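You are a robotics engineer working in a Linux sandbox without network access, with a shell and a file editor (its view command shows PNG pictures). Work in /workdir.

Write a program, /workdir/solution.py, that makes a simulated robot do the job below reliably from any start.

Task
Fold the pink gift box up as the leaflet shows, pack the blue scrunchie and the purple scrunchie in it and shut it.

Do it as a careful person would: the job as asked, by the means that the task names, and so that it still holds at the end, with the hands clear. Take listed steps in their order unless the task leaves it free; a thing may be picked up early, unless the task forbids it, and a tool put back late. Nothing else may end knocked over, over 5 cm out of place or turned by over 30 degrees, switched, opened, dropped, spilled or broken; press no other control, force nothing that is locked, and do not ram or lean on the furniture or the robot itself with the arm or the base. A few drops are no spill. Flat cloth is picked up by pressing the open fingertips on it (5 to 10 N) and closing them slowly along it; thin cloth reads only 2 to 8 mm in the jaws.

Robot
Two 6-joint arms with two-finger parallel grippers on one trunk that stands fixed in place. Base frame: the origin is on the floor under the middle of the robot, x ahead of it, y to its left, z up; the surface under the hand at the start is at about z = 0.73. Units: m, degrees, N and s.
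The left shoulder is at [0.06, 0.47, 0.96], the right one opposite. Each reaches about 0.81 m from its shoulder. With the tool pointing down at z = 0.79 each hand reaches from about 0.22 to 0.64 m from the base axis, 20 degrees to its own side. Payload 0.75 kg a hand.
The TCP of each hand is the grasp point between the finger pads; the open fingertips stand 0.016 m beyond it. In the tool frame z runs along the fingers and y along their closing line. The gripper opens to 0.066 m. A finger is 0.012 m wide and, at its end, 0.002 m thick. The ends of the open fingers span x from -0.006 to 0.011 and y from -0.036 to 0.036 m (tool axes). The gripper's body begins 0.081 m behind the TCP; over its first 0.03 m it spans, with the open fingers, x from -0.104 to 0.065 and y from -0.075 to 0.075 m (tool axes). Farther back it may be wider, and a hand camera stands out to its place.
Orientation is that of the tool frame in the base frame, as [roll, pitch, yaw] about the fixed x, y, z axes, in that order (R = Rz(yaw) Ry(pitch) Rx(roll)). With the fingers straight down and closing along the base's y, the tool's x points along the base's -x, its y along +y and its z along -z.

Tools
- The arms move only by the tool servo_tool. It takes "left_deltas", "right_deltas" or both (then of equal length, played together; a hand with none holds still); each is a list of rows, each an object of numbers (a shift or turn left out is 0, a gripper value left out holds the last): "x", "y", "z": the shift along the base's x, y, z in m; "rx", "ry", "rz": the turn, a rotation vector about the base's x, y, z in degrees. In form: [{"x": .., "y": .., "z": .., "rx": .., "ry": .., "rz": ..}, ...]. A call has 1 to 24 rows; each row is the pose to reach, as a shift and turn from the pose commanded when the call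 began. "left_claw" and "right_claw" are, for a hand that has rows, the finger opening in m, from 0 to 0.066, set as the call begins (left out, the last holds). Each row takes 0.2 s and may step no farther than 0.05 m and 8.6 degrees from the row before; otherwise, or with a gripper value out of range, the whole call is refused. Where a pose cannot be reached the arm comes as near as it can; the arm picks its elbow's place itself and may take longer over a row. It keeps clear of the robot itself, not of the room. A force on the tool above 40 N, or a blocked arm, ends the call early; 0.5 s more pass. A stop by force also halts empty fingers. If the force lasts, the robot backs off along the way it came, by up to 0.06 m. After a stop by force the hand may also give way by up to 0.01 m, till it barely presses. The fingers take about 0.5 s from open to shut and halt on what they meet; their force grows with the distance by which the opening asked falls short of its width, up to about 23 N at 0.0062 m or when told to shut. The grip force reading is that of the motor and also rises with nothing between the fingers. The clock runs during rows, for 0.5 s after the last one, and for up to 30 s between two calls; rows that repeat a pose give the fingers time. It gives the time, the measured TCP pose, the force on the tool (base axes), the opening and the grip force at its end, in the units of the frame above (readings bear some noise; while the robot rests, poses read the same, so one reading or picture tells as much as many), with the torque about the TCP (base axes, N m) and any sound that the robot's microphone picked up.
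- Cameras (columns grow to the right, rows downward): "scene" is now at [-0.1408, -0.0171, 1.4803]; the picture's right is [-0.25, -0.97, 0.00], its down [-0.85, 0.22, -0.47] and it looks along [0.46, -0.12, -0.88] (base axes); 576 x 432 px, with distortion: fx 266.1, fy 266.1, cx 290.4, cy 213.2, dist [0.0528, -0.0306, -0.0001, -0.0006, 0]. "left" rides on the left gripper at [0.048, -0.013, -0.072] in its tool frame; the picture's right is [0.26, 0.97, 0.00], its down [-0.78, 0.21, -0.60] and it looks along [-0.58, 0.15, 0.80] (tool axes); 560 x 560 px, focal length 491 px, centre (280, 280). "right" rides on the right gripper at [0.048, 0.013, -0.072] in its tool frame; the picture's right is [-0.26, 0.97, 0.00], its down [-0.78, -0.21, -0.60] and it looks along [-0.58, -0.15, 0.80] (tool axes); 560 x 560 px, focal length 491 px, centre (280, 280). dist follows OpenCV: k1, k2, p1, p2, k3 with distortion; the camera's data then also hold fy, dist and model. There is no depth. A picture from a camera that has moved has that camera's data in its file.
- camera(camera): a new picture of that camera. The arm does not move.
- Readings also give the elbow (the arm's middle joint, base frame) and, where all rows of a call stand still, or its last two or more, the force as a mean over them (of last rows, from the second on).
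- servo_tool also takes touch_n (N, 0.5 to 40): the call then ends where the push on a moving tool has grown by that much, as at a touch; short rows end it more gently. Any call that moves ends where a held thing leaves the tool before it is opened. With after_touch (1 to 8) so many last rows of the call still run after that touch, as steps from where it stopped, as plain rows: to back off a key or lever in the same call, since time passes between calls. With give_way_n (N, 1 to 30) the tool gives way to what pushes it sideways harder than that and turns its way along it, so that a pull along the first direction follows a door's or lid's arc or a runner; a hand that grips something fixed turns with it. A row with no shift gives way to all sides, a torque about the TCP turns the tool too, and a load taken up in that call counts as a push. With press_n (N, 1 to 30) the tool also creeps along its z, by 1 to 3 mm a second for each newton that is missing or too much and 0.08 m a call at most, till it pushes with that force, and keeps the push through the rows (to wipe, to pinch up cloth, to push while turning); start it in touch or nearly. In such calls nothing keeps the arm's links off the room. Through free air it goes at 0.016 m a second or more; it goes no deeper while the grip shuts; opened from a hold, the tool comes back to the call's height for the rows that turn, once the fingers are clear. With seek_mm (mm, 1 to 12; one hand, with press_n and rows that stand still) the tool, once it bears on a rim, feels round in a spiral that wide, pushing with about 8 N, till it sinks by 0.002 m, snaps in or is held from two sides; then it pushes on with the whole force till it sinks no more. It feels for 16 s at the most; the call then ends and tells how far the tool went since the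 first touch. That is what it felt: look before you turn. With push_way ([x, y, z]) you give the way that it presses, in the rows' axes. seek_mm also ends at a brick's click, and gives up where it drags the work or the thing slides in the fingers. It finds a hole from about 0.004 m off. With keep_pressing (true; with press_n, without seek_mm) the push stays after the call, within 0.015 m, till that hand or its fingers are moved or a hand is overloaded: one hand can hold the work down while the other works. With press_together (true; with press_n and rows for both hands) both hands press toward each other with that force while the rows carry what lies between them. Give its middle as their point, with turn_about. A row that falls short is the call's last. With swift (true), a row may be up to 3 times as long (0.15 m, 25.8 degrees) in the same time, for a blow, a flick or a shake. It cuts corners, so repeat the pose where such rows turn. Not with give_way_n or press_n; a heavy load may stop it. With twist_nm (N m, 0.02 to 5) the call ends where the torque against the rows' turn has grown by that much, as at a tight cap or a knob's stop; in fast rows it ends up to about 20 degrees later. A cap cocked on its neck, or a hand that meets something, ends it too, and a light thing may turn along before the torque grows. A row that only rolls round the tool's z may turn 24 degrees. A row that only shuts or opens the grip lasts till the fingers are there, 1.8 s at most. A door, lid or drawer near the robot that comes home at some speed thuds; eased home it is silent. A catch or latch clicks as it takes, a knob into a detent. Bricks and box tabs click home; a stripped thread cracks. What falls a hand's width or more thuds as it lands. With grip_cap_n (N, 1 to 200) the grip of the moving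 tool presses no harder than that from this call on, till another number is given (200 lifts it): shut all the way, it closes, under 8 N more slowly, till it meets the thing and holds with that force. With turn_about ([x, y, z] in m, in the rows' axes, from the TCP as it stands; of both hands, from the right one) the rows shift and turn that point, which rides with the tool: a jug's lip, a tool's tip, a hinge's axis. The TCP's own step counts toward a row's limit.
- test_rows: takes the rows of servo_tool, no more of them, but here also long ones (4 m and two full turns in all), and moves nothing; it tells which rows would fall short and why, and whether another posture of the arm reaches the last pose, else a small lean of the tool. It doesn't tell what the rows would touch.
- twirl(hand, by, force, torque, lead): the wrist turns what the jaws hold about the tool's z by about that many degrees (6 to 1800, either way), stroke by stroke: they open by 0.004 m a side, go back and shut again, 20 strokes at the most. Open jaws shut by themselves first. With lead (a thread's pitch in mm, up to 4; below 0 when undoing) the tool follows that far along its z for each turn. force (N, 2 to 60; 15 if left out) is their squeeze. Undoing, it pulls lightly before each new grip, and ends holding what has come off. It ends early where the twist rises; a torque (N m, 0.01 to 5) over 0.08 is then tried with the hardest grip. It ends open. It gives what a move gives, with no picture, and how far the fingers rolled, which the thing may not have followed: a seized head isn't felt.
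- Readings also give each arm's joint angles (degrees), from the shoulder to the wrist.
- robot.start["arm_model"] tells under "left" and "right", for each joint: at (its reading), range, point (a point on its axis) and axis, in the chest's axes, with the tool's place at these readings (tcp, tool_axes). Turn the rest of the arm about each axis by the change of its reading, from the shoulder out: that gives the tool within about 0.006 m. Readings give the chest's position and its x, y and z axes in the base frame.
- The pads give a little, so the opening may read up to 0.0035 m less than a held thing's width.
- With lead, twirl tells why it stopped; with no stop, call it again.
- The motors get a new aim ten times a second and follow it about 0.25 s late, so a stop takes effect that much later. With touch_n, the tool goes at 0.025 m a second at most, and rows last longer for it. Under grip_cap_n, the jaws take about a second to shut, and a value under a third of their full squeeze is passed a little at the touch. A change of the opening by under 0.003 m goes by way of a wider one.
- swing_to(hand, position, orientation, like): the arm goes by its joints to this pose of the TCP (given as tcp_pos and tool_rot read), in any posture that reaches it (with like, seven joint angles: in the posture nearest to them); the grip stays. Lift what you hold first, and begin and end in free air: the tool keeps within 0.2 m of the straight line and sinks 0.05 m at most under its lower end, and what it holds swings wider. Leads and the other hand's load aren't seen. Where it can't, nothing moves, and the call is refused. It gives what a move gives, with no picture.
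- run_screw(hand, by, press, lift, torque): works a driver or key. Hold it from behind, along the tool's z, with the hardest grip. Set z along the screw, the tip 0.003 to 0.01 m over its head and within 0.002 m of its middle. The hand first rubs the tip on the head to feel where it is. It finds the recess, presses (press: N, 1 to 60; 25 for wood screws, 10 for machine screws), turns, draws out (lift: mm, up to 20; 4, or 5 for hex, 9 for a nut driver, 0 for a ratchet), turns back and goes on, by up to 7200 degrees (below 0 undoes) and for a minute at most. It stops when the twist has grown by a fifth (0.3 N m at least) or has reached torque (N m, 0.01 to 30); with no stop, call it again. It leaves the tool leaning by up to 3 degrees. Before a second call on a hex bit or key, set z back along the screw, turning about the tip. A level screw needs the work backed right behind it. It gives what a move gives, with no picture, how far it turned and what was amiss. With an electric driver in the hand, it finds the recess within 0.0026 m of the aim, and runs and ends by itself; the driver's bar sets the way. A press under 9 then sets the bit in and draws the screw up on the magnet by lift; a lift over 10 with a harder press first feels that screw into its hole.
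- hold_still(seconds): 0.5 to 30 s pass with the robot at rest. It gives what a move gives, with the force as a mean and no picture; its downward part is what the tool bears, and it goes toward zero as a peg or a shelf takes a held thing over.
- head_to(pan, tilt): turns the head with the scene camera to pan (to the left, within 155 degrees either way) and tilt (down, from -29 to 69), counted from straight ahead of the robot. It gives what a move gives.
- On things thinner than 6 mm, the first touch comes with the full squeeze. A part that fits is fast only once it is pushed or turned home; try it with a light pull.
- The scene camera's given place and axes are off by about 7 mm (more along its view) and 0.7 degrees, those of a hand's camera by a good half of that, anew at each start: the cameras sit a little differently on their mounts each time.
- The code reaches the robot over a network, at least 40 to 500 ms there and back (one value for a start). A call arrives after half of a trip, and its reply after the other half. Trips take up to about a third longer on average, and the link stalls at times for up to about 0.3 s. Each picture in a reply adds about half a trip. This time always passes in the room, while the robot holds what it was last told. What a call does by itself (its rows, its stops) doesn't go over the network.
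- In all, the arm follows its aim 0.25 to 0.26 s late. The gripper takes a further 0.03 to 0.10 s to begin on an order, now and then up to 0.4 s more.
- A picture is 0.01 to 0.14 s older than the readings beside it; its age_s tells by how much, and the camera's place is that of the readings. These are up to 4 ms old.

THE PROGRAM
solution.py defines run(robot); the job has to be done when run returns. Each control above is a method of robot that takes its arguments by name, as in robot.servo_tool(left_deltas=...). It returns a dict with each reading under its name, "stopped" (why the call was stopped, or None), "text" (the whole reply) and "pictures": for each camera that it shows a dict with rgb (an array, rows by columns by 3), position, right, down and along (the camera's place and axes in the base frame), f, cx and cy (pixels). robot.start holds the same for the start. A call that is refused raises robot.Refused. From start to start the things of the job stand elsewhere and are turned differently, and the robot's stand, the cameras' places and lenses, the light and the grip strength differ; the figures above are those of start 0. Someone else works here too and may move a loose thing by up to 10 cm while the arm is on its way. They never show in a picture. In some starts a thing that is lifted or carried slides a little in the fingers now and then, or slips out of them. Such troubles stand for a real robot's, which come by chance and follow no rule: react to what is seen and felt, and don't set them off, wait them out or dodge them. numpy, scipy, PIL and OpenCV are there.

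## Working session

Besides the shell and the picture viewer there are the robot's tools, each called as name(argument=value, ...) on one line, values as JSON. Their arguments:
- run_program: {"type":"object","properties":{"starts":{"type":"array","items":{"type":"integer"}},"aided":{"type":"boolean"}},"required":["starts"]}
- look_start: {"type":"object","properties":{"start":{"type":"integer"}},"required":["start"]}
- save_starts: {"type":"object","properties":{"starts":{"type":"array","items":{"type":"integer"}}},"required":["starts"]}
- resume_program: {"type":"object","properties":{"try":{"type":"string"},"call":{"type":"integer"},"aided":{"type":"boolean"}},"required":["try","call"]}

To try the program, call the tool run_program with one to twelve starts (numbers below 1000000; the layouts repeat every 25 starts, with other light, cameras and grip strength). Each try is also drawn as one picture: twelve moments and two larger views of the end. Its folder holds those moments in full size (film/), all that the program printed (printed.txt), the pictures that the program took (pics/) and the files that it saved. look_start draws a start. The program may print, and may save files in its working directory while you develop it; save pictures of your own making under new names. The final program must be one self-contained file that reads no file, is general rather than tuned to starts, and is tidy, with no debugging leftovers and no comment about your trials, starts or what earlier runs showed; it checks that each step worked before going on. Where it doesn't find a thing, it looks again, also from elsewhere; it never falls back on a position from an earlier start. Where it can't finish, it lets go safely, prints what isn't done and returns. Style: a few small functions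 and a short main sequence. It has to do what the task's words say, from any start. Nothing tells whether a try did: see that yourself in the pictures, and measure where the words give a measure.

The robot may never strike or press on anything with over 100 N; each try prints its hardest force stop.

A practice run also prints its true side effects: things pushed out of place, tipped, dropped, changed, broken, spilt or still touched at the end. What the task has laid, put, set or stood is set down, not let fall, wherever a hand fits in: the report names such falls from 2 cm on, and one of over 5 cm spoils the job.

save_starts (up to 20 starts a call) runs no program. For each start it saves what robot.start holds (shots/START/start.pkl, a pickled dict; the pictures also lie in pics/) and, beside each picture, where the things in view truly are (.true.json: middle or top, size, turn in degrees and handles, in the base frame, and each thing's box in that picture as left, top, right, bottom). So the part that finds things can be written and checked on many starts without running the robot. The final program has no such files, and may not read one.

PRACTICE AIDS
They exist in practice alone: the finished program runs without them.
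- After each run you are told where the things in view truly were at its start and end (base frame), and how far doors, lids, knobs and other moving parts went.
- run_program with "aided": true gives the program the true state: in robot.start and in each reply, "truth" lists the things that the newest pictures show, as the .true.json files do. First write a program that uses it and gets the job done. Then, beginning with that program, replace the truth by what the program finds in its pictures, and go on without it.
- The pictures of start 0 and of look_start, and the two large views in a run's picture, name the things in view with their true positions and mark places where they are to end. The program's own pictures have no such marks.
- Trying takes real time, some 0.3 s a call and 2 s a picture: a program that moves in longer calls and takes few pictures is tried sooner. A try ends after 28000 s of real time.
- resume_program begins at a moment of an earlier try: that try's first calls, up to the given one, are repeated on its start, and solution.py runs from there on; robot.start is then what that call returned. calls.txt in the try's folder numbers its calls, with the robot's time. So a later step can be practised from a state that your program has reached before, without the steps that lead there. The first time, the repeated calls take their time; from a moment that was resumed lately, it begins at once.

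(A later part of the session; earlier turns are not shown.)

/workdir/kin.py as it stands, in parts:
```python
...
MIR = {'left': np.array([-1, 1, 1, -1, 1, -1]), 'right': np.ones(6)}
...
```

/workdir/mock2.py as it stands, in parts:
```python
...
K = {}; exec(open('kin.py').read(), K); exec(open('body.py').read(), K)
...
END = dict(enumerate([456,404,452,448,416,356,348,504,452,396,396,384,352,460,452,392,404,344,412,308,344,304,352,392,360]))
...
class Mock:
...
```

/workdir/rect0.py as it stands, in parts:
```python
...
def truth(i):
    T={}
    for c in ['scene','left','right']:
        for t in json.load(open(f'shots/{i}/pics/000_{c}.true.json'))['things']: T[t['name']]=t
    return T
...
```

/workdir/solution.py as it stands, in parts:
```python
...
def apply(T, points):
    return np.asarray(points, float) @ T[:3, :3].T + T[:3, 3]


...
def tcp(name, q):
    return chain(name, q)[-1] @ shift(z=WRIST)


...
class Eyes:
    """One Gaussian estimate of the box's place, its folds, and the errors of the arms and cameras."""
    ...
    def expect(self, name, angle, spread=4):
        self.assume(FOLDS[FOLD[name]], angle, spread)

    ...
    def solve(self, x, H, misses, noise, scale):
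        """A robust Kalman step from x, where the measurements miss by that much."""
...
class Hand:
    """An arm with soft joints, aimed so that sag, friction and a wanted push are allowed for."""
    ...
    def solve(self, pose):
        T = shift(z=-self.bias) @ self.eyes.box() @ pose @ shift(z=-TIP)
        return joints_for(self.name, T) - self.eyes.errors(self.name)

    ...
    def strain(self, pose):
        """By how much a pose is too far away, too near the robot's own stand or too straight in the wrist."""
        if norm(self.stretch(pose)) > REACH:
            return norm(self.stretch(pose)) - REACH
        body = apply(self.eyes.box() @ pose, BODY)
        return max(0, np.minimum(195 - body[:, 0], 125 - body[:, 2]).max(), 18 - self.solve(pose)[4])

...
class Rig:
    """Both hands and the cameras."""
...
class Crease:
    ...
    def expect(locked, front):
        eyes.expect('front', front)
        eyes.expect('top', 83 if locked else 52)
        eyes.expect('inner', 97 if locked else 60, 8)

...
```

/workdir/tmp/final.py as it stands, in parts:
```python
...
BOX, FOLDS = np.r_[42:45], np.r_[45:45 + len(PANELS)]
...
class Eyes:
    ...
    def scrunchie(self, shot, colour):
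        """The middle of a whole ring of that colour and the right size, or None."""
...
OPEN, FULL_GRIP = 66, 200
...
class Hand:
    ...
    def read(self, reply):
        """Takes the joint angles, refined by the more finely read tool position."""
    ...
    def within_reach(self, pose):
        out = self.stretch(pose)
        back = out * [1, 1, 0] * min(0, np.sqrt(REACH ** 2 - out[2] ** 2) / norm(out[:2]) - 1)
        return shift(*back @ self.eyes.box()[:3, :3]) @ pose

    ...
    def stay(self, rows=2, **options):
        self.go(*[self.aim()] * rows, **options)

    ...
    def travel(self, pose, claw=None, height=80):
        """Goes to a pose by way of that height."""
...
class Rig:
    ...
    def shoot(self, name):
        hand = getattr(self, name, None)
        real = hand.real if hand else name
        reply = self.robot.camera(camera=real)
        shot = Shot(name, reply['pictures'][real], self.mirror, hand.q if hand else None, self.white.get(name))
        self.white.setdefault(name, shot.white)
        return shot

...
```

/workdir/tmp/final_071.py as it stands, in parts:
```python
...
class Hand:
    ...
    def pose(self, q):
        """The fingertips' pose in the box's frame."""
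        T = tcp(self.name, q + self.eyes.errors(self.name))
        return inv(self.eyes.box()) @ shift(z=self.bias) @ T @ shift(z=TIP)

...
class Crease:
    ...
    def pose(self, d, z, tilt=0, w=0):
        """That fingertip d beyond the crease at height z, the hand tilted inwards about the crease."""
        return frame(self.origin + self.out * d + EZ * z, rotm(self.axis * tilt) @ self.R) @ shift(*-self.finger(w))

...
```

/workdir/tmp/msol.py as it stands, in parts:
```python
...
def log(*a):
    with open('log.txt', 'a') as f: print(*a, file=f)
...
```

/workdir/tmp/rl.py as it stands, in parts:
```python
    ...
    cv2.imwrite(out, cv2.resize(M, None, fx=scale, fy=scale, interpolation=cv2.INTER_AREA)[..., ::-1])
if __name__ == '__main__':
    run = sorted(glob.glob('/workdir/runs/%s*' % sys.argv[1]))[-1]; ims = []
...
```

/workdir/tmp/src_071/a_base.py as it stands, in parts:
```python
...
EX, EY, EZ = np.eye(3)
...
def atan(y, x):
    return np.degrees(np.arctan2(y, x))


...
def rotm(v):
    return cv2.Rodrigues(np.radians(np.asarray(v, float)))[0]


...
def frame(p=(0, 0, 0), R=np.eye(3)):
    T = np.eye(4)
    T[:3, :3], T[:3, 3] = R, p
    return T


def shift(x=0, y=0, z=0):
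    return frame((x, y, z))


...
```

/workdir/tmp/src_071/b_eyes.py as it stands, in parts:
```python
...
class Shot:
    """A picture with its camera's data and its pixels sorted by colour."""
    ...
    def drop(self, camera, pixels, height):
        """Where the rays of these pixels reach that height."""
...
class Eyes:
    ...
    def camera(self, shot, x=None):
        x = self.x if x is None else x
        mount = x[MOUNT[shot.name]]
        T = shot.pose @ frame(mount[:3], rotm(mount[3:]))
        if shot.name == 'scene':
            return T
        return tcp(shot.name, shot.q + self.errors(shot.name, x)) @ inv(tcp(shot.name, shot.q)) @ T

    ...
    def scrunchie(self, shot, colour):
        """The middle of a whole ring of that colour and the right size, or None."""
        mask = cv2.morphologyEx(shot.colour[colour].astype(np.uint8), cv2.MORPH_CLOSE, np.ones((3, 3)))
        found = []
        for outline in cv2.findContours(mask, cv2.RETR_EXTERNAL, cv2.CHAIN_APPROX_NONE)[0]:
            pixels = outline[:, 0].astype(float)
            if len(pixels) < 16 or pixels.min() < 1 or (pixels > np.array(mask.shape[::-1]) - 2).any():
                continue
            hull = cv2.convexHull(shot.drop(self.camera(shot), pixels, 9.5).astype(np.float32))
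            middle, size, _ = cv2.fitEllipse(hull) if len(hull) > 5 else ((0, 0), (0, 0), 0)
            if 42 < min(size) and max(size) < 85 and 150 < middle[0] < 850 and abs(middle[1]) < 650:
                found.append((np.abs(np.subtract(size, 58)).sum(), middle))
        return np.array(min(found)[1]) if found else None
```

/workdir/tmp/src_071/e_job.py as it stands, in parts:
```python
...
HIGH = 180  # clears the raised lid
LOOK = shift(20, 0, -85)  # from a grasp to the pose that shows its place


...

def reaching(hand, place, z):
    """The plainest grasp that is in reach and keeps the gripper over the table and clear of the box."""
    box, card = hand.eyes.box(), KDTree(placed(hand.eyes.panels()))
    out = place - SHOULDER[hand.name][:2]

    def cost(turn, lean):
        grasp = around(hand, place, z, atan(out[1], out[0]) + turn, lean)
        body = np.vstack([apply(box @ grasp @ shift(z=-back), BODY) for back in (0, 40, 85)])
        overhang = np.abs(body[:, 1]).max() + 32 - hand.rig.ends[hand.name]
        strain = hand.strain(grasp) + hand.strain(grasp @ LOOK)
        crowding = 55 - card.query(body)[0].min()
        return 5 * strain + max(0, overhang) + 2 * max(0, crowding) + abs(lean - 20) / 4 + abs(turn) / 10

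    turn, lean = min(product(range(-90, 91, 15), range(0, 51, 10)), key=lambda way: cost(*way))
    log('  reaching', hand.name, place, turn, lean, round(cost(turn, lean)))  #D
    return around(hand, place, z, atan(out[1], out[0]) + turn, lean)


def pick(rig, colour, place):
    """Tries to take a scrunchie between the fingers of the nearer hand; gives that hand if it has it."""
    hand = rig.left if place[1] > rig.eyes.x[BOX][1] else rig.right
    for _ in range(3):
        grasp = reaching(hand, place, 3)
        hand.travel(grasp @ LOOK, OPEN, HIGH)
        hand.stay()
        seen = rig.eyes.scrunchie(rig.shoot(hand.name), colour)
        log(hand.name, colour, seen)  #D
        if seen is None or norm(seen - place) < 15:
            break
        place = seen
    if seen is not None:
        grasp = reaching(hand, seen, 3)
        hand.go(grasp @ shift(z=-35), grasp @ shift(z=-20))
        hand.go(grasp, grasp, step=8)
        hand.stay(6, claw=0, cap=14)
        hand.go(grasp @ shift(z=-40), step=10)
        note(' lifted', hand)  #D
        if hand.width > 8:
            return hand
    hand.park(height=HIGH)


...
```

```bash
cd /workdir && sed -n 140,336p src/b_eyes.py; cat > tmp/sc1.py <<'EOF'
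import sys, json, glob, numpy as np, cv2
from PIL import Image
sys.path.insert(0,'.')
import importlib.util
spec=importlib.util.spec_from_file_location('S','tmp/final_071.py'); S=importlib.util.module_from_spec(spec); spec.loader.exec_module(S)
def load(f, white=None):
    d=json.load(open(f.replace('.png','.json'))); d['rgb']=np.array(Image.open(f).convert('RGB'))
    if 'dist' in d: d['dist']=np.array(d['dist'])
    name=f.split('_')[-1][:-4]
    return S.Shot(name,d,np.eye(3),None,white)
if __name__=='__main__':
  first=load(sorted(glob.glob('runs/071_start614/pics/*_right.png'))[1])
  for f in ['runs/071_start614/pics/607_right.png']:
    s=load(f,first.white)
    mask=cv2.morphologyEx(s.colour['purple'].astype(np.uint8), cv2.MORPH_CLOSE, np.ones((3, 3)))
    for o in cv2.findContours(mask, cv2.RETR_EXTERNAL, cv2.CHAIN_APPROX_NONE)[0]:
        p=o[:,0].astype(float)
        if len(p)<16: continue
        hull=cv2.convexHull(s.drop(s.pose,p,9.5).astype(np.float32))
        print(len(p), cv2.fitEllipse(hull), s.pose[:3,3])
EOF
python3 tmp/sc1.py
```

```text
        return np.where(score.max(1) > 0.05, weight @ s / (weight.sum(1) + 1e-9), np.nan)


def sample(image, pixels, order=0):
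    return map_coordinates(image, [pixels[..., 1], pixels[..., 0]], order=order)


def painted(shape, pixels, seen):
    """The area that the panels cover."""
    mask = np.zeros(shape, np.uint8)
    for k in range(len(PANELS)):
        corners = pixels[(OWNER == k) & seen]
        if len(corners) > 2:
            cv2.fillConvexPoly(mask, cv2.convexHull((corners * 8).round().astype(np.int32)), 1, shift=3)
    return mask > 0


# ---------------------------------------------------------------- tracking

JOINTS = {'left': np.r_[0:6], 'right': np.r_[6:12]}  # lasting errors of the joints' readings
PLAY = {'left': np.r_[12:18], 'right': np.r_[18:24]}  # their part that changes with the posture
MOUNT = {'left': np.r_[24:30], 'right': np.r_[30:36], 'scene': np.r_[36:42]}
BOX, FOLDS = np.r_[42:45], np.r_[45:45 + len(PANELS)]
SPREAD = np.r_[[2] * 12, [0.15] * 12, ([3] * 3 + [0.4] * 3) * 2, 7, 7, 10, [0.7] * 3, 10, 10, 2, [0.1] * len(PANELS)]
RIGID = [FOLD[name] for name in ('base', 'near tab', 'far tab')]


class Eyes:
    """One Gaussian estimate of the box's place, its folds, and the errors of the arms and cameras."""

    def __init__(self):
        self.x, self.P = np.zeros(len(SPREAD)), np.diag(SPREAD ** 2)
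        self.touched = False

    def box(self):
        return flat(*self.x[BOX])

    def fold(self, name):
        return self.x[FOLDS[FOLD[name]]]

    def panels(self, x=None):
        x = self.x if x is None else x
        return panel_frames(flat(*x[BOX]), x[FOLDS])

    def assume(self, index, value, spread):
        self.x[index] = value
        self.P[index, :] = self.P[:, index] = 0
        self.P[index, index] = np.square(spread)

    def expect(self, name, angle, spread=4):
        self.assume(FOLDS[FOLD[name]], angle, spread)

    def doubt(self, names, spread):
        for name in names:
            self.expect(name, self.fold(name), spread)

    def stir(self):
        """The box has been touched, so it and its folds may have moved a little."""
        folds = np.where(np.abs(self.x[FOLDS]) > 5, 2, 0.3)
        folds[RIGID] = folds[self.P[FOLDS, FOLDS] > 10] = 0
        self.P[BOX, BOX] += np.square([3, 3, 1.5])
        self.P[FOLDS, FOLDS] += folds ** 2
        self.touched = False

    def errors(self, name, x=None):
        x = self.x if x is None else x
        return x[JOINTS[name]] + x[PLAY[name]]

    def camera(self, shot, x=None):
        x = self.x if x is None else x
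        mount = x[MOUNT[shot.name]]
        T = shot.pose @ frame(mount[:3], rotm(mount[3:]))
        if shot.name == 'scene':
            return T
        return tcp(shot.name, shot.q + self.errors(shot.name, x)) @ inv(tcp(shot.name, shot.q)) @ T

    def contour(self, shot, x):
        """The outline points that border on free table, with their pixels, outward normals and pixels a mm."""
        frames, camera = self.panels(x), self.camera(shot, x)
        points = placed(frames)
        pixels, depth = shot.project(camera, points)
        shown = facing(frames, camera[:3, 3])
        mask = painted(shot.pink.shape, pixels, shown & (depth > 15))
        along = shot.project(camera, points + placed(frames, points=TANGENTS))[0] - pixels
        normals = along[:, ::-1] * [1, -1] / (norm(along, axis=1, keepdims=True) + 1e-9)
        normals[sample(mask, pixels + normals * 3)] *= -1
        zoom = shot.f / np.maximum(depth, 15)
        free = [~sample(mask, pixels + normals * d) for d in (1.6, 2 + zoom[:, None], 2 + 4 * zoom[:, None])]
        inside = ((pixels > 6) & (pixels < np.array(mask.shape[::-1]) - 6)).all(1) & (depth > 30)
        inside &= sample(mask, pixels - normals * (2 + 2.5 * zoom[:, None])) & (norm(along, axis=1) > 0.25 * zoom)
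        chosen = np.flatnonzero(np.all(free, 0) & inside & shown & OFF_CORNER)
        return chosen, pixels[chosen], normals[chosen], zoom[chosen]

    def solve(self, x, H, misses, noise, scale):
        """A robust Kalman step from x, where the measurements miss by that much."""
        prior, step = inv(self.P), np.zeros(len(x))
        for _ in range(6):
            weight = 1 / (1 + ((misses - H @ step) / scale) ** 2) / noise ** 2
            information = prior + H.T @ (weight[:, None] * H)
            step = np.linalg.solve(information, prior @ (self.x - x) + H.T @ (weight * misses))
        return x + step, inv(information)

    def slopes(self, shot, x, f):
        columns = np.r_[MOUNT[shot.name], JOINTS.get(shot.name, []), BOX, FOLDS].astype(int)
        H = np.zeros((len(f(x)), len(x)))
        H[:, columns] = jacobian(f, x, columns, [0.01] * len(columns))
        if shot.name != 'scene':
            H[:, PLAY[shot.name]] = H[:, JOINTS[shot.name]]
        return H

    def align(self, shot, x, reach):
        """Draws the model's outline onto the picture's edges, searching ever closer."""
        P = self.P
        for reach in [int(reach * 0.6 ** k) + shot.blur for k in range(7)]:
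            chosen, pixels, normals, zoom = self.contour(shot, x)
            misses = shot.edges(pixels, normals, reach)
            ok = np.isfinite(misses)
            if ok.sum() < 8:
                break
            H = self.slopes(shot, x, lambda y: (
                shot.project(self.camera(shot, y), placed(self.panels(y), chosen[ok]))[0] * normals[ok]).sum(1))
            x, P = self.solve(x, H, misses[ok], 1.2 * zoom[ok] + 1.5, max(reach / 5, shot.blur / 2))
        return x, P

    def agreement(self, shot, x):
        """Numbers of outline points that the picture bears out and that it contradicts."""
        _, pixels, normals, zoom = self.contour(shot, x)
        reach = normals * (1.5 + 2.5 * zoom[:, None])
        beside = sample(shot.table, pixels + reach) | sample(shot.table, pixels + 2 * reach)
        bad = sample(shot.table, pixels - reach) | sample(shot.pink, pixels + reach)
        return (sample(shot.pink, pixels - reach) & beside & ~bad).sum(), bad.sum()

    def mismatch(self, shot, x):
        frames, camera = self.panels(x), self.camera(shot, x)
        pixels, depth = shot.project(camera, placed(frames))
        mask = painted(shot.pink.shape, pixels, facing(frames, camera[:3, 3]) & (depth > 15))
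        return np.where(mask, shot.table, shot.pink).sum()

    def scan(self, shot, x, name):
        """x with that fold at the angle that fits best; among equals, the one nearest to the expected."""
        index, trials = FOLDS[FOLD[name]], []
        middle = placed(self.panels(x), OWNER == FOLD[name]).mean(0)
        zoom = shot.f / norm(self.camera(shot, x)[:3, 3] - middle)
        for angle in np.arange(-40 if 'ear' in name.split() else 0, 121, 4):
            y = x.copy()
            y[index] = angle
            trials.append((self.mismatch(shot, y) / zoom ** 2 + 1.5 * abs(angle - self.x[index]), y))
        return min(trials, key=lambda t: t[0])[1]

    def fit(self, shot, doubted):
        reach = 5 if shot.name == 'scene' else 50
        x, P = self.align(shot, self.x, reach)
        for name in doubted:
            y = self.scan(shot, x, name)
            if np.abs(y - x).max() > 8:
                y, Q = self.align(shot, np.where(y == x, self.x, y), reach)
                if self.mismatch(shot, y) < self.mismatch(shot, x):
                    x, P = y, Q
        return x, (P + P.T) / 2

    def see(self, shot, doubted=()):
        """Takes a picture into the estimate, unless the model cannot be made to fit it."""
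        if self.touched:
            self.stir()
        if shot.name != 'scene':
            self.assume(PLAY[shot.name], 0, SPREAD[PLAY[shot.name]])
        self.doubt([name for name in doubted if abs(self.fold(name)) > 5], 12)
        for _ in range(2):
            x, P = self.fit(shot, doubted)
            good, bad = self.agreement(shot, x)
            step = (x - self.x)[:FOLDS[0]]
            surprise = step @ np.linalg.solve(self.P[:FOLDS[0], :FOLDS[0]], step)
            self.last = int(good), int(bad), int(surprise)  #D
            if good >= 15 and bad < 0.4 * good and surprise < 50:
                self.x, self.P = x, P
                self.doubt([name for name in doubted if abs(self.fold(name)) > 5], 3)
                return True
            self.P[BOX, BOX] += np.square([15, 15, 5])
        return False

    def see_fingers(self, shots):
        """Learns from the wide open fingertips' inner corners how the camera sits on its hand."""
        shot = shots[-1]

        def shown(x):
            hand = tcp(shot.name, shot.q + self.errors(shot.name, x))
            return shot.project(self.camera(shot, x), apply(hand, [(7.5, 34, TIP), (7.5, -34, TIP)]))[0].ravel()

        guess = shown(self.x)
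        found = np.array([np.r_[s.fingertip(guess[:2]), s.fingertip(guess[2:])] for s in shots])
        middle = np.median(found, axis=0)
        self.last = middle - guess, found - middle  #D
        if not ((np.abs(found - middle) < 4).sum(0) > 1).all() or np.abs(middle - guess).max() > 68:
            return False
        self.x, self.P = self.solve(self.x, self.slopes(shot, self.x, shown), middle - guess, np.full(4, 2.0), 50)
        return True

378 ((407.8608093261719, -412.140380859375), (62.067298889160156, 120.02809143066406), 38.32292938232422) [ 281.1 -259.2   67.4]
```

```bash
cd /workdir && grep -h -A0 "" /dev/null; for d in runs/06[0-9]_start*; do if [ -f $d/log.txt ]; then l=$(grep -h "reaching" $d/log.txt | awk '{print $(NF-1)}' | sort -n | tail -1); if [ "${l:-0}" -ge 40 ]; then echo "$d $(grep -h '^edge' $d/log.txt | cut -c1-120)"; grep -h "reaching\|^left \|^right \|^scene purple" $d/log.txt | tail -7 | cut -c1-150; fi; fi; done; sed -n 1,110p src/a_base.py
```

```text
runs/060_start97 edge 260.0 {'left': np.int64(636), 'right': np.int64(336)}
left blue [387.3 349.8]
  reaching left [387.3 349.8] 0 10 3
scene purple [ 431.1 -275.8] [ 430. -276.  -45.]
  reaching right [ 431.1 -275.8] -75 40 12
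right purple [ 432.7 -275.7]
  reaching right [ 432.7 -275.7] -75 40 12
scene purple [412.1 -41.5] [408. -41.   2.]
runs/069_start40003 edge 228.0 {'left': np.int64(636), 'right': np.int64(440)}
left blue [382.7 299.8]
  reaching left [382.7 299.8] -45 20 4
scene purple [ 393.6 -382.5] [ 395. -389.  -81.]
  reaching right [ 393.6 -382.5] -60 40 11
right purple [ 397.8 -382.7]
  reaching right [ 397.8 -382.7] -60 40 11
scene purple [408.3 -42.2] [413. -48. -39.]
runs/069_start40014 edge 228.0 {'left': np.int64(444), 'right': np.int64(396)}
right blue [ 470.  -281.2]
  reaching right [ 470.  -281.2] 0 10 2
scene purple [391.5 398.2] [391. 401. 174.]
  reaching left [391.5 398.2] 60 40 11
left purple [395.1 399.9]
  reaching left [395.1 399.9] 60 40 12
scene purple [340.6 -42.2] [336. -42.  32.]
runs/069_start40053 edge 248.0 {'left': np.int64(636), 'right': np.int64(428)}
left blue [383.3 296.7]
  reaching left [383.3 296.7] -45 20 4
scene purple [ 395.6 -382.2] [ 395. -389.  -81.]
  reaching right [ 395.6 -382.2] -60 40 11
right purple [ 398.2 -382.6]
  reaching right [ 398.2 -382.6] -60 40 11
scene purple [407.7 -41.1] [411. -47. -37.]
"""Fold the gift box, pack both scrunchies in it and shut it.

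Lengths are in mm, angles in degrees, and heights count from the table. Most poses are given in the box's frame:
x across the blank (away from the robot), y towards the lid, z up. If the lid lies to the robot's right, the whole
world is mirrored, so that "left" is always the hand at the lid and "right" the hand at the front wall.
"""
import re
from collections import namedtuple
from contextlib import suppress
from copy import copy, deepcopy
from itertools import cycle, islice, product

import cv2
import numpy as np
from numpy.linalg import inv, norm
from scipy.ndimage import binary_opening, map_coordinates
from scipy.spatial import KDTree
from scipy.spatial.transform import Rotation


class Unfinished(Exception):
    """A step could not be done."""


class Blocked(Exception):
    """A hand ran into something or cannot get to a pose."""


# ---------------------------------------------------------------- geometry

EX, EY, EZ = np.eye(3)
TABLE = np.array([0, 0, 730.0])


def sin(a):
    return np.sin(np.radians(a))


def cos(a):
    return np.cos(np.radians(a))


def atan(y, x):
    return np.degrees(np.arctan2(y, x))


def ray(a):
    return np.array([cos(a), sin(a)])


def rotm(v):
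    return cv2.Rodrigues(np.radians(np.asarray(v, float)))[0]


def rotvec(R):
    return Rotation.from_matrix(R).as_rotvec(degrees=True)


def frame(p=(0, 0, 0), R=np.eye(3)):
    T = np.eye(4)
    T[:3, :3], T[:3, 3] = R, p
    return T


def shift(x=0, y=0, z=0):
    return frame((x, y, z))


def flat(x, y, yaw):
    return frame((x, y, 0), rotm(EZ * yaw))


def apply(T, points):
    return np.asarray(points, float) @ T[:3, :3].T + T[:3, 3]


def between(A, B):
    """Shift and turn that lead from pose A to pose B."""
    return np.r_[B[:3, 3] - A[:3, 3], rotvec(B[:3, :3] @ A[:3, :3].T)]


def steps(A, B, length, turn):
    """Number of steps from A to B, none longer than given."""
    d = between(A, B)
    return int(max(1, np.ceil(norm(d[:3]) / length), np.ceil(norm(d[3:]) / turn)))


def jacobian(f, x, columns, deltas):
    f0, J = f(x), []
    for i, d in zip(columns, deltas):
        moved = x.copy()
        moved[i] += d
        J.append((f(moved) - f0) / d)
    return np.array(J).T


# ---------------------------------------------------------------- arm model

SHOULDER = {'left': np.array([60, 470, 230.0]), 'right': np.array([60, -470, 230.0])}
OTHER = {'left': 'right', 'right': 'left'}
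SIGNS = {'left': np.array([-1, 1, 1, -1, 1, -1]), 'right': np.ones(6)}
LINKS = [((0, 0, 0), EZ), ((0, 0, 0), EY), ((60, 0, 300), EY), ((0, 0, 300), EZ), ((0, 0, 0), EY), ((0, 0, 0), EZ)]
WRIST, TIP = 199.7, 19.0  # wrist to TCP, TCP to fingertips
STIFFNESS = np.radians([180, 250, 400, 65, 105, 12])  # N m a degree


def chain(name, q):
    """Frames of the six joints."""
    frames = [frame(SHOULDER[name])]
    for (offset, axis), angle in zip(LINKS, q):
```

```bash
cd /workdir && cat > tmp/e5.py <<'EOF'
from ed import *
import re
p='src/e_job.py'
s=open(p).read()
s=s.replace('''def pick(rig, colour, place):
    """Tries to take a scrunchie between the fingers of the nearer hand; gives that hand if it has it."""
    hand = rig.left if place[1] > rig.eyes.x[BOX][1] else rig.right
    for _ in range(3):
        grasp = reaching(hand, place, 3)
        hand.travel(grasp @ LOOK, OPEN, HIGH)
        hand.stay()
        seen = rig.eyes.scrunchie(rig.shoot(hand.name), colour)
        log(hand.name, colour, seen)  #D
        if seen is None or norm(seen - place) < 15:
            break
        place = seen
    if seen is not None:
        grasp = reaching(hand, seen, 3)
''','''def look_closely(hand, colour, place):
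    """Where the hand's camera finds a scrunchie, or None. Each further look is steeper and from farther off."""
    for lean, back in ((30, 0), (20, 20), (10, 40)):
        grasp = reaching(hand, place, 3)
        steeper = frame(R=rotm(EY * max(0, atan(norm(grasp[:2, 2]), -grasp[2, 2]) - lean)))
        hand.travel(hand.within_reach(grasp @ steeper @ LOOK @ shift(z=-back)), OPEN, HIGH)
        hand.stay()
        seen = hand.eyes.scrunchie(hand.rig.shoot(hand.name), colour)
        log(hand.name, colour, seen)  #D
        if seen is not None:
            if norm(seen - place) < 15:
                break
            place = seen
    return seen


def pick(rig, colour, place):
    """Tries to take a scrunchie between the fingers of the nearer hand; gives that hand if it has it."""
    hand = rig.left if place[1] > rig.eyes.x[BOX][1] else rig.right
    seen = look_closely(hand, colour, place)
    if seen is not None:
        grasp = reaching(hand, seen, 3)
''')
open(p,'w').write(s)
EOF
PYTHONPATH=. python3 tmp/e5.py; python3 final.py; python3 tmp/unused.py solution.py; diff tmp/final_071.py solution.py; sed -n 110,150p src/a_base.py; cat mock2.py | head -80
```

```text
1660 lines; long: []
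['log(']
unused defs ['run', '__init__']
unused names ['_']
unused attrs []
undefined []
in slopes {'self'}
in rows {'self'}
1464a1465,1479
> def look_closely(hand, colour, place):
>     """Where the hand's camera finds a scrunchie, or None. Each further look is steeper and from farther off."""
>     for lean, back in ((30, 0), (20, 20), (10, 40)):
>         grasp = reaching(hand, place, 3)
>         steeper = frame(R=rotm(EY * max(0, atan(norm(grasp[:2, 2]), -grasp[2, 2]) - lean)))
>         hand.travel(hand.within_reach(grasp @ steeper @ LOOK @ shift(z=-back)), OPEN, HIGH)
>         hand.stay()
>         seen = hand.eyes.scrunchie(hand.rig.shoot(hand.name), colour)
>         if seen is not None:
>             if norm(seen - place) < 15:
>                 break
>             place = seen
>     return seen
> 
> 
1468,1475c1483
<     for _ in range(3):
<         grasp = reaching(hand, place, 3)
<         hand.travel(grasp @ LOOK, OPEN, HIGH)
<         hand.stay()
<         seen = rig.eyes.scrunchie(rig.shoot(hand.name), colour)
<         if seen is None or norm(seen - place) < 15:
<             break
<         place = seen
---
>     seen = look_closely(hand, colour, place)
    for (offset, axis), angle in zip(LINKS, q):
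        frames.append(frames[-1] @ frame(offset, rotm(axis * angle)))
    return np.array(frames[1:])


def tcp(name, q):
    return chain(name, q)[-1] @ shift(z=WRIST)


def joints_for(name, T):
    w = apply(T, (0, 0, -WRIST)) - SHOULDER[name]
    d, upper, fore, bend = norm(w), np.hypot(60, 300), 300, atan(60, 300)
    if d > upper + fore - 5:
        raise Blocked(name)
    at_shoulder = np.degrees(np.arccos((upper ** 2 + d * d - fore ** 2) / (2 * upper * d)))
    at_elbow = np.degrees(np.arccos((upper ** 2 + fore ** 2 - d * d) / (2 * upper * fore)))
    q = [atan(w[1], w[0]), atan(norm(w[:2]), w[2]) - at_shoulder - bend, 180 - at_elbow + bend]
    M = (rotm(EZ * q[0]) @ rotm(EY * (q[1] + q[2]))).T @ T[:3, :3]
    return np.array(q + [atan(M[1, 2], M[0, 2]), atan(norm(M[:2, 2]), M[2, 2]), atan(M[2, 1], -M[2, 0])])


def torques(frames, point, force):
    return np.array([np.cross(point - T[:3, 3], force) @ T[:3, :3] @ axis for T, (_, axis) in zip(frames, LINKS)]) / 1e3


def gravity(frames):
    shoulder, elbow, wrist = frames[1:4, :3, 3]
    masses = ((0.8, shoulder + 0.65 * (elbow - shoulder), 2), (0.75, (elbow + wrist) / 2, 3),
              (0.9, apply(frames[-1], (0, 0, 0.4 * WRIST)), 5))
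    return sum(torques(frames, centre, -9.81 * mass * EZ) * (np.arange(6) < n) for mass, centre, n in masses)


import sys, pickle, json, os, numpy as np, traceback
K = {}; exec(open('kin.py').read(), K); exec(open('body.py').read(), K)
from kin import *
from rect0 import truth
from scipy.spatial import cKDTree
FOOT = {3: (.55, .19, .60, -.22), 13: (.60, .14, .53, -.27), 14: (.57, .06, .51, -.36), 16: (.53, .15, .555, -.27), 12: (.53, .30, .62, -.11), 19: (.56, .24, .65, -.17), 24: (.57, .30, .63, -.11), 22: (.59, .27, .65, -.14), 7: (.60, .12, .61, -.3), 6: (.59, .14, .59, -.28), 17: (.62, .36, .60, -.06), 4: (.59, .19, .60, -.22), 10: (.63, .15, .56, -.26), 18: (.62, .1, .60, -.3), 8: (.63, .05, .61, -.37), 21: (.64, .25, .73, -.16), 0: (.72, .15, .66, -.26), 1: (.66, .15, .61, -.26), 11: (.6, .12, .66, -.3), 20: (.63, .33, .65, -.08)}
END = dict(enumerate([456,404,452,448,416,356,348,504,452,396,396,384,352,460,452,392,404,344,412,308,344,304,352,392,360]))
ROW = {12: 397, 14: 397, 17: 480, 19: 448, 20: 445, 24: 430, 21: 495, 6: 460, 11: 445, 22: 495, 5: 545, 2: 545, 9: 480, 0: 500, 23: 500, 1: 470}
class Mock:
    class Refused(Exception): pass
    def __init__(s, k):
        s.k = k; s.start = pickle.load(open('/workdir/shots/%d/start.pkl' % k, 'rb')); s.seen = {}
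        s.P = {h: pose(s.start, h) for h in SH}; s.q = {h: joints(s.start, h) for h in SH}; s.w = {h: .066 for h in SH}; s.n = 0; s.cap = 200; s.leaf = None; s.step = ''; s.rec = []
        x0 = ROW.get(k, 395) / 1e3; y0 = -END[k] / 1e3 - .015
        s.rack = cKDTree([[x0 + x - .04 * (y > .12), y0 - y, .877 - z] for x in np.arange(0, .3, .008) for y in np.arange(0, .35, .008) for z in (0, .015)])
        if k in FOOT:
            a, b = np.reshape(FOOT[k], (2, 2)); n = np.array([a[1] - b[1], b[0] - a[0]]); n /= np.linalg.norm(n)
            s.leaf = cKDTree([[*(a + (b - a) * t + n * u * .46), .73 + u * .89] for t in np.linspace(0, 1, 70) for u in np.linspace(0, .3, 50)])
    def reply(s):
        s.n += 1; r = dict(stopped=None, text='', pictures={})
        if s.n > 1500: raise SystemExit('too many calls')
        for h in SH:
            q = s.true(h); p, R = fk(h, q)
            r.update({h + '_tcp_pos': p.tolist(), h + '_tool_rot': Rot.from_matrix(R).as_euler('xyz', degrees=True).tolist(), h + '_contact_force': [0, 0, 0], h + '_width': .055 if s.cap < 100 and s.w[h] < .055 else max(s.w[h], .002), h + '_joint angles': np.insert(np.degrees(q * MIR[h]), 2, 0).tolist()})
        return r
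    def true(s, h):
        if not hasattr(s, 'rig'): return s.q[h]
        a = [a for a in s.rig.hands if a.real == h][0]; g = np.radians(a.goal * (1 if a.name == h else MIR['left']))
        return g
    def check(s, qs, moving):
        w = min(K['clear'](qs, s.w), (99, ''))
        for h in moving:
            d = np.degrees(qs[h])
            if abs(d[4]) < 17 or d[4] > 122 or abs(d[5]) > 170 or abs(d[3]) > 170 or d[1] > 67 or d[2] < 25 or d[2] > 165: s.say('joints ' + h, 0, d.round())
            wd = np.linalg.norm(NS['chain']('right', d)[3, :3, 3] - NS['SHOULDER']['right'])
            if wd > 572: s.say('REACH ' + h, -wd, '')
            C = K['cloud'](h, qs[h], s.w[h])
            if h == 'right':
                d, i = s.rack.query(np.vstack(list(C.values())), distance_upper_bound=.04); 
                if d.min() < .03: s.say('RACK', d.min() * 1e3, np.concatenate([[k] * len(v) for k, v in C.items()])[d.argmin()])
            if s.leaf: 
                d = s.leaf.query(np.vstack(list(C.values())), distance_upper_bound=.03)[0].min() * 1e3
                if d < 20: s.say('leaflet ' + h, d, '')
            if hasattr(s, 'rig') and s.step != '0':
                e = s.rig.eyes; B = cKDTree(NS['placed'](e.panels())[::3] @ s.rig.mirror / 1e3 + [0, 0, .73]); wh = s.where()
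                for k, v in C.items():
                    if k == 'finger' and (s.touchy or v[:, 2].min() < .76): continue
                    d = B.query(v, distance_upper_bound=.02)[0].min() * 1e3
                    if d < (5 if k == 'finger' else 9): s.say('box ' + h + ' ' + k, d, '')
        if w[0] < 15: s.say(w[1], w[0], '')
    def say(s, what, d, x):
        w = s.where(); key = (w.split(':')[0] + '/' + s.step, what)
        if key not in s.seen or d < s.seen[key][0]: s.seen[key] = d, '%s %s' % (x, w.split('>', 1)[-1])
    def servo_tool(s, **k):
        hs = [h for h in SH if h + '_deltas' in k]; P0 = dict(s.P); s.cap = k.get('grip_cap_n', s.cap); n = len(k[hs[0] + '_deltas'])
        for h in hs: assert 0 <= k[h + '_claw'] <= .066; s.w[h] = k[h + '_claw']
        for i in range(n):
            for h in hs:
                r = k[h + '_deltas'][i]; p0, R0 = P0[h]; pp, Rp = s.P[h]
                p = p0 + [r[c] for c in 'xyz']; R = Rot.from_rotvec([r[c] for c in ('rx', 'ry', 'rz')], degrees=True).as_matrix() @ R0
                if np.linalg.norm(p - pp) > .05 or Rot.from_matrix(R @ Rp.T).magnitude() > np.radians(8.6): s.say('ROW TOO LONG', 0, '')
                s.q[h] = ik(h, p, R, s.q[h]); s.P[h] = p, R
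        return s.reply()
    def where(s): return '>'.join('%s:%d' % (f.name, f.lineno) for f in traceback.extract_stack() if f.filename.endswith('solution.py') and f.name not in ('play', 'send', 'run', 'bend', 'fold_sides', 'fold_ears', 'fold_wings', '<lambda>', 'repeat', 'fold_panel', '<listcomp>', 'go', 'stay'))
    def swing_to(s, hand, position, orientation, like=None):
        s.P[hand] = np.array(position), Rot.from_euler('xyz', orientation, degrees=True).as_matrix(); s.q[hand] = ik(hand, *s.P[hand]); return s.reply()
    def hold_still(s, seconds): return s.reply()
    def head_to(s, pan, tilt): return s.reply()
    def camera(s, camera): s.n += 1; return dict(stopped=None, text='', pictures={camera: s.start['pictures'][camera]})
CLEAR = '-n' not in sys.argv
code = compile(open('tmp/msol.py').read(), 'solution.py', 'exec')
for k in [int(a) for a in sys.argv[1:] if a[0] != '-'] or [0]:
    os.chdir('/workdir'); T = truth(k); d = 'tmp/mock%d' % k; os.makedirs(d, exist_ok=True); os.chdir(d); open('log.txt', 'w'); NS = {}; exec(code, NS); m = Mock(k); E = NS['Eyes']
    S = {c: np.array(T[c + ' scrunchie']['centre'][:2]) * 1e3 for c in ('blue', 'purple')}
    def see(e, shot, doubted=()):
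        e.last = 0, 0, 0
        if e.fold('flap') == 70: e.expect('flap', 76)
        return True
    def fingers(e, shots): e.last = np.zeros((2, 1)); return True
    see0 = E.see; search0 = E.search; E.search = lambda e, *a: search0(e, *a) if m.step == '0' else True; E.agreement0 = E.agreement; E.agreement = lambda e, sh, x: (100, 0) if m.step == '10' else e.agreement0(sh, x)
```

```bash
cd /workdir && cat > tmp/lk.py <<'EOF'
import sys, numpy as np, types
sys.path.insert(0,'.')
src=open('mock2.py').read().split("CLEAR = ")[0]
exec(src)
NS={}; exec(open('solution.py').read(), NS)
g=types.SimpleNamespace(**NS)
class Stop(Exception): pass
for k in range(25):
    T=truth(k); m=Mock(k)
    way=1 if abs(T['pink gift box'].get('turn',T['pink gift box'].get('yaw',0)))<90 else -1
    out=[]
    for dend in (-30,0):
      rig=g.Rig.__new__(g.Rig); rig.robot=m; rig.reply=m.start; rig.eyes=g.Eyes(); rig.mirror=np.diag([1.,way,1.])
      rig.left,rig.right=rig.hands=[g.Hand(rig,n,m.start) for n in g.SHOULDER]
      rig.ends={('right' if way>0 else 'left'):END[k]+dend,('left' if way>0 else 'right'):636}
      rig.eyes.x[g.BOX]=372,-48,0
      for n,a in dict(front=90,top=80,inner=100,back=33,flap=65).items(): rig.eyes.expect(n,a)
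      for s in ('near ','far '):
        for n in ('side','front ear','back ear','wing'): rig.eyes.expect(s+n,90)
      for c in ('blue','purple'):
        place=np.array(T[c+' scrunchie']['centre'][:2])*1e3*[1,way]
        hand=rig.left if place[1]>-48 else rig.right
        poses=[]
        hand.travel=lambda p,*a: poses.append(p); hand.stay=lambda *a:None; rig.shoot=lambda n:None; rig.eyes.scrunchie=lambda *a:None
        g.look_closely(hand,c,place)
        gr=g.reaching(hand,place,3); lean=round(g.atan(np.linalg.norm(gr[:2,2]),-gr[2,2]))
        row=[]
        for p in poses:
            q=hand.solve(p); Tt=g.tcp(hand.name,q)
            sy=(-1 if hand.name=='left' else 1)
            cam=g.apply(Tt,(48,13*sy,-72)); ax=Tt[:3,:3]@np.array([[-.26*sy,.97,0],[-.78,-.21*sy,-.6],[-.58,-.15*sy,.8]]).T
            v=(np.r_[place,9.5]-cam); P=v@ax; px=(P[:2]/P[2]*491+280).round().astype(int)
            el=round(g.atan(-v[2],np.linalg.norm(v[:2])))
            h=hand.real; qq=np.radians(q*(1 if hand.name==h else MIR['left']))
            C=np.vstack(list(K['cloud'](h,qq,.066).values()))
            dr=m.rack.query(C)[0].min()*1e3; dl=m.leaf.query(C)[0].min()*1e3 if m.leaf else 999
            flag='!' if min(dr,dl)<35 or el<36 or px.min()<90 or px.max()>400 or hand.strain(p)>1 else ''
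            row.append('%s[%d,%d e%d r%d l%d s%d]'%(flag,*px,el,dr,dl,hand.strain(p)))
        if lean>20 or '!' in ''.join(row): print(k,dend,c,place.round(),lean,' '.join(row))
EOF
python3 tmp/lk.py 2>&1 | tail -50
```

```text
0 -30 purple [ 506. -358.] 30 [294,148 e39 r127 l185 s0] [292,127 e51 r120 l194 s0] [291,109 e63 r115 l200 s0]
3 -30 blue [395. 205.] 50 ![267,145 e39 r672 l194 s5] [268,125 e51 r651 l200 s0] [269,108 e63 r625 l201 s0]
3 -30 purple [ 396. -389.] 50 [293,145 e39 r105 l235 s0] [292,125 e51 r100 l245 s0] [291,108 e63 r100 l257 s0]
3 0 blue [395. 205.] 50 ![267,145 e39 r672 l194 s5] [268,125 e51 r651 l200 s0] [269,108 e63 r625 l201 s0]
3 0 purple [ 396. -389.] 40 [293,146 e39 r99 l251 s0] [292,126 e51 r96 l259 s0] [291,109 e63 r91 l267 s0]
5 -30 purple [ 554. -270.] 40 [293,146 e39 r114 l999 s0] [292,126 e51 r112 l999 s0] [291,109 e63 r103 l999 s0]
6 -30 purple [ 545. -280.] 40 [293,146 e39 r104 l77 s0] [292,126 e51 r102 l87 s0] [291,109 e63 r90 l93 s0]
6 0 purple [ 545. -280.] 30 [294,148 e39 r84 l92 s0] [292,127 e51 r81 l101 s0] [291,109 e63 r75 l104 s0]
7 -30 blue [480. 177.] 50 [267,145 e39 r705 l181 s0] [268,125 e51 r681 l185 s0] [269,108 e63 r652 l184 s0]
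7 0 blue [480. 177.] 50 [267,145 e39 r705 l181 s0] [268,125 e51 r681 l185 s0] [269,108 e63 r652 l184 s0]
8 -30 blue [604. 128.] 30 [266,148 e39 r577 l138 s0] [268,127 e51 r567 l141 s0] [265,127 e61 r559 l123 s0]
8 -30 purple [ 496. -373.] 40 [293,146 e39 r109 l147 s0] [292,126 e51 r103 l157 s0] [291,109 e63 r95 l161 s0]
8 0 blue [604. 128.] 30 [266,148 e39 r577 l138 s0] [268,127 e51 r567 l141 s0] [265,127 e61 r559 l123 s0]
9 -30 purple [ 562. -310.] 40 [293,146 e39 r110 l999 s0] [292,126 e51 r103 l999 s0] [291,109 e63 r97 l999 s0]
10 -30 blue [397. 248.] 40 ![267,146 e39 r653 l312 s17] [268,126 e51 r639 l315 s0] [269,109 e63 r622 l291 s0]
10 0 blue [397. 248.] 40 ![267,146 e39 r653 l312 s17] [268,126 e51 r639 l315 s0] [269,109 e63 r622 l291 s0]
11 -30 purple [ 455. -324.] 50 [293,145 e39 r101 l213 s0] [292,125 e51 r98 l222 s0] [291,108 e63 r94 l229 s0]
11 0 purple [ 455. -324.] 30 [294,148 e39 r94 l229 s0] [292,127 e51 r95 l236 s0] [291,109 e63 r81 l240 s0]
14 -30 purple [391. 401.] 50 [267,145 e39 r102 l136 s0] [268,125 e51 r97 l146 s0] [269,108 e63 r99 l152 s0]
14 0 purple [391. 401.] 40 [267,146 e39 r96 l150 s0] [268,126 e51 r93 l159 s0] [269,109 e63 r90 l163 s0]
17 -30 purple [648. 208.] 30 [266,148 e39 r87 l112 s0] [268,127 e51 r93 l114 s0] [234,138 e59 r101 l125 s0]
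17 0 purple [648. 208.] 30 ![266,148 e39 r29 l145 s0] [268,127 e51 r51 l132 s0] [264,129 e60 r77 l116 s0]
22 -30 purple [ 430. -276.] 40 [293,146 e39 r143 l253 s0] [292,126 e51 r129 l260 s0] [291,109 e63 r117 l267 s0]
22 0 purple [ 430. -276.] 30 [294,148 e39 r137 l269 s0] [292,127 e51 r124 l274 s0] [291,109 e63 r113 l278 s0]
23 -30 blue [674. 277.] 30 [266,148 e39 r638 l999 s0] [268,127 e51 r633 l999 s0] [264,129 e60 r630 l999 s0]
23 -30 purple [ 360. -304.] 40 [293,146 e39 r199 l999 s0] [292,126 e51 r180 l999 s0] [291,109 e63 r158 l999 s0]
23 0 blue [674. 277.] 30 [266,148 e39 r638 l999 s0] [268,127 e51 r633 l999 s0] [264,129 e60 r630 l999 s0]
24 -30 purple [378. 230.] 50 [267,145 e39 r172 l290 s0] [268,125 e51 r157 l295 s0] [269,108 e63 r142 l298 s0]
24 0 purple [378. 230.] 40 ![267,146 e39 r57 l326 s5] [268,126 e51 r68 l328 s0] [269,109 e63 r88 l312 s0]
```

```bash
cd /workdir && cat > tmp/e6.py <<'EOF'
p='src/e_job.py'
s=open(p).read()
def rep(a,b):
    global s
    assert s.count(a)==1,a
    s=s.replace(a,b)
rep('''LOOK = shift(20, 0, -85)  # from a grasp to the pose that shows its place
''','')
rep('''def reaching(hand, place, z):''','''def looking(grasp, lean=40, back=85):
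    """The pose that shows the place of a grasp, with the fingers leaning by no more than that."""
    excess = max(0, atan(norm(grasp[:2, 2]), -grasp[2, 2]) - lean)
    return grasp @ frame(R=rotm(EY * excess)) @ shift(20, 0, -back)


def reaching(hand, place, z):''')
rep("hand.strain(grasp @ LOOK)","hand.strain(looking(grasp))")
rep('''    for lean, back in ((30, 0), (20, 20), (10, 40)):
        grasp = reaching(hand, place, 3)
        steeper = frame(R=rotm(EY * max(0, atan(norm(grasp[:2, 2]), -grasp[2, 2]) - lean)))
        hand.travel(hand.within_reach(grasp @ steeper @ LOOK @ shift(z=-back)), OPEN, HIGH)
''','''    for lean, back in ((40, 85), (30, 100), (20, 125)):
        hand.travel(hand.within_reach(looking(reaching(hand, place, 3), lean, back)), OPEN, HIGH)
''')
open(p,'w').write(s)
p='src/b_eyes.py'
s=open(p).read()
rep('''        found = []
        for outline in cv2.findContours''','''        found, camera = [], self.camera(shot)
        for outline in cv2.findContours''')
rep("shot.drop(self.camera(shot), pixels, 9.5)","shot.drop(camera, pixels, 9.5)")
rep('''            if 42 < min(size) and max(size) < 85 and 150''','''            sight = camera[:3, 3] - (*middle, 9.5)
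            longest = max(85, 50 * norm(sight) / sight[2])  # a flat view draws the outline out
            if 42 < min(size) and max(size) < longest and 150''')
open(p,'w').write(s)
EOF
python3 tmp/e6.py; python3 final.py; python3 tmp/unused.py solution.py; diff tmp/final_071.py solution.py; sed -i 's/el<36/el<27/' tmp/lk.py; python3 tmp/lk.py 2>&1 | grep '!'
```

```text
1665 lines; long: []
['log(']
unused defs ['run', '__init__']
unused names ['_']
unused attrs []
undefined []
in slopes {'self'}
in rows {'self'}
504c504
<         found = []
---
>         found, camera = [], self.camera(shot)
509c509
<             hull = cv2.convexHull(shot.drop(self.camera(shot), pixels, 9.5).astype(np.float32))
---
>             hull = cv2.convexHull(shot.drop(camera, pixels, 9.5).astype(np.float32))
511c511,513
<             if 42 < min(size) and max(size) < 85 and 150 < middle[0] < 850 and abs(middle[1]) < 650:
---
>             sight = camera[:3, 3] - (*middle, 9.5)
>             longest = max(85, 50 * norm(sight) / sight[2])  # a flat view draws the outline out
>             if 42 < min(size) and max(size) < longest and 150 < middle[0] < 850 and abs(middle[1]) < 650:
1431d1432
< LOOK = shift(20, 0, -85)  # from a grasp to the pose that shows its place
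1447a1449,1454
> def looking(grasp, lean=40, back=85):
>     """The pose that shows the place of a grasp, with the fingers leaning by no more than that."""
>     excess = max(0, atan(norm(grasp[:2, 2]), -grasp[2, 2]) - lean)
>     return grasp @ frame(R=rotm(EY * excess)) @ shift(20, 0, -back)
> 
> 
1457c1464
<         strain = hand.strain(grasp) + hand.strain(grasp @ LOOK)
---
>         strain = hand.strain(grasp) + hand.strain(looking(grasp))
1464a1472,1484
> def look_closely(hand, colour, place):
>     """Where the hand's camera finds a scrunchie, or None. Each further look is steeper and from farther off."""
>     for lean, back in ((40, 85), (30, 100), (20, 125)):
>         hand.travel(hand.within_reach(looking(reaching(hand, place, 3), lean, back)), OPEN, HIGH)
>         hand.stay()
>         seen = hand.eyes.scrunchie(hand.rig.shoot(hand.name), colour)
>         if seen is not None:
>             if norm(seen - place) < 15:
>                 break
>             place = seen
>     return seen
> 
> 
1468,1475c1488
<     for _ in range(3):
<         grasp = reaching(hand, place, 3)
<         hand.travel(grasp @ LOOK, OPEN, HIGH)
<         hand.stay()
<         seen = rig.eyes.scrunchie(rig.shoot(hand.name), colour)
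<         if seen is None or norm(seen - place) < 15:
<             break
<         place = seen
---
>     seen = look_closely(hand, colour, place)
3 -30 blue [395. 205.] 50 [267,145 e29 r700 l199 s0] ![268,130 e40 r680 l205 s4] [269,109 e53 r659 l213 s0]
3 0 blue [395. 205.] 50 [267,145 e29 r700 l199 s0] ![268,130 e40 r680 l205 s4] [269,109 e53 r659 l213 s0]
10 -30 blue [397. 248.] 40 [266,147 e29 r671 l320 s0] ![268,131 e40 r658 l323 s15] [269,110 e53 r645 l328 s0]
10 0 blue [397. 248.] 40 [266,147 e29 r671 l320 s0] ![268,131 e40 r658 l323 s15] [269,110 e53 r645 l328 s0]
17 0 purple [648. 208.] 30 ![266,148 e39 r29 l145 s0] ![267,133 e40 r29 l152 s0] [269,111 e52 r63 l141 s0]
24 0 purple [378. 230.] 40 [266,147 e29 r62 l334 s0] ![268,131 e40 r63 l336 s4] [269,110 e53 r81 l341 s0]
```

```bash
cd /workdir && cat > tmp/sc2.py <<'EOF'
import sys, json, glob, numpy as np, types
from PIL import Image
def mod(f):
    NS={}; exec(open(f).read(),NS); return types.SimpleNamespace(**NS)
A,B=mod('tmp/final_071.py'),mod('solution.py')
def load(S,f,white=None):
    d=json.load(open(f.replace('.png','.json'))); d['rgb']=np.array(Image.open(f).convert('RGB'))
    if 'dist' in d: d['dist']=np.array(d['dist'])
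    return S.Shot('scene' if 'scene' in f else 'right',d,np.eye(3),np.array([10.,10,80,0,60,0]),white)
n=d=0
for run in ('071_start614','071_start603','071_start2023'):
  for cam in ('scene','right','left'):
    fs=sorted(glob.glob('runs/%s/pics/*_%s.png'%(run,cam))); w=load(B,fs[1]).white
    for f in fs[1:]:
        s=load(B,f,w)
        for c in ('blue','purple'):
            a,b=A.Eyes().scrunchie(s,c),B.Eyes().scrunchie(s,c); n+=1
            if (a is None)!=(b is None) or (a is not None and np.abs(a-b).max()>.01): d+=1; print(f[5:],c,a,b)
print(n,d)
EOF
python3 tmp/sc2.py; cp solution.py tmp/final_072.py
```

```text
071_start614/pics/017_right.png blue None [399.28158569 211.24423218]
071_start614/pics/585_right.png purple None [ 408.82131958 -413.18756104]
071_start614/pics/596_right.png purple None [ 408.38763428 -412.2741394 ]
071_start614/pics/607_right.png purple None [ 407.86080933 -412.14038086]
071_start614/pics/618_right.png purple None [ 407.98449707 -411.8609314 ]
071_start614/pics/629_right.png purple None [ 408.27798462 -412.68667603]
071_start614/pics/640_right.png purple None [ 407.86846924 -411.8734436 ]
071_start614/pics/651_right.png purple None [ 408.20739746 -412.35165405]
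071_start614/pics/662_right.png purple None [ 408.50756836 -413.15609741]
071_start614/pics/029_left.png purple None [ 388.43093872 -411.93377686]
071_start614/pics/132_left.png purple None [ 382.97097778 -363.18548584]
071_start614/pics/139_left.png purple None [ 382.64831543 -362.10574341]
071_start614/pics/159_left.png purple None [ 383.46347046 -363.85882568]
071_start614/pics/170_left.png purple None [ 382.64489746 -361.48895264]
071_start603/pics/024_right.png blue None [458.60794067 297.23095703]
071_start603/pics/057_right.png blue None [467.9781189 342.3420105]
071_start603/pics/065_right.png blue None [468.88595581 343.87988281]
071_start603/pics/088_right.png blue None [468.85592651 343.58078003]
071_start603/pics/100_right.png blue None [468.90313721 343.34689331]
071_start603/pics/117_right.png blue None [428.68884277 399.11721802]
071_start603/pics/124_right.png blue None [429.19494629 401.37469482]
071_start603/pics/144_right.png blue None [429.7774353  401.64901733]
071_start603/pics/155_right.png blue None [433.39138794 398.91433716]
071_start603/pics/373_right.png blue None [453.93746948 351.31689453]
071_start603/pics/011_left.png purple None [ 455.11779785 -495.20571899]
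071_start2023/pics/023_right.png blue None [706.45233154 312.71142578]
071_start2023/pics/025_right.png blue None [709.09283447 295.78744507]
071_start2023/pics/096_right.png blue None [697.80187988 316.79089355]
071_start2023/pics/103_right.png blue None [696.98242188 314.4074707 ]
071_start2023/pics/124_right.png blue None [697.54724121 316.06433105]
071_start2023/pics/136_right.png blue None [699.68249512 318.56375122]
071_start2023/pics/034_left.png purple None [ 359.50296021 -348.78973389]
071_start2023/pics/042_left.png purple None [ 359.56436157 -348.25384521]
071_start2023/pics/065_left.png purple None [ 359.75350952 -349.74493408]
071_start2023/pics/077_left.png purple None [ 360.17321777 -350.09783936]
071_start2023/pics/176_left.png purple None [ 354.98675537 -341.05212402]
071_start2023/pics/193_left.png purple None [ 354.70581055 -340.0145874 ]
071_start2023/pics/218_left.png purple None [ 361.61016846 -340.84036255]
071_start2023/pics/235_left.png purple None [ 361.57598877 -339.13391113]
520 39
```

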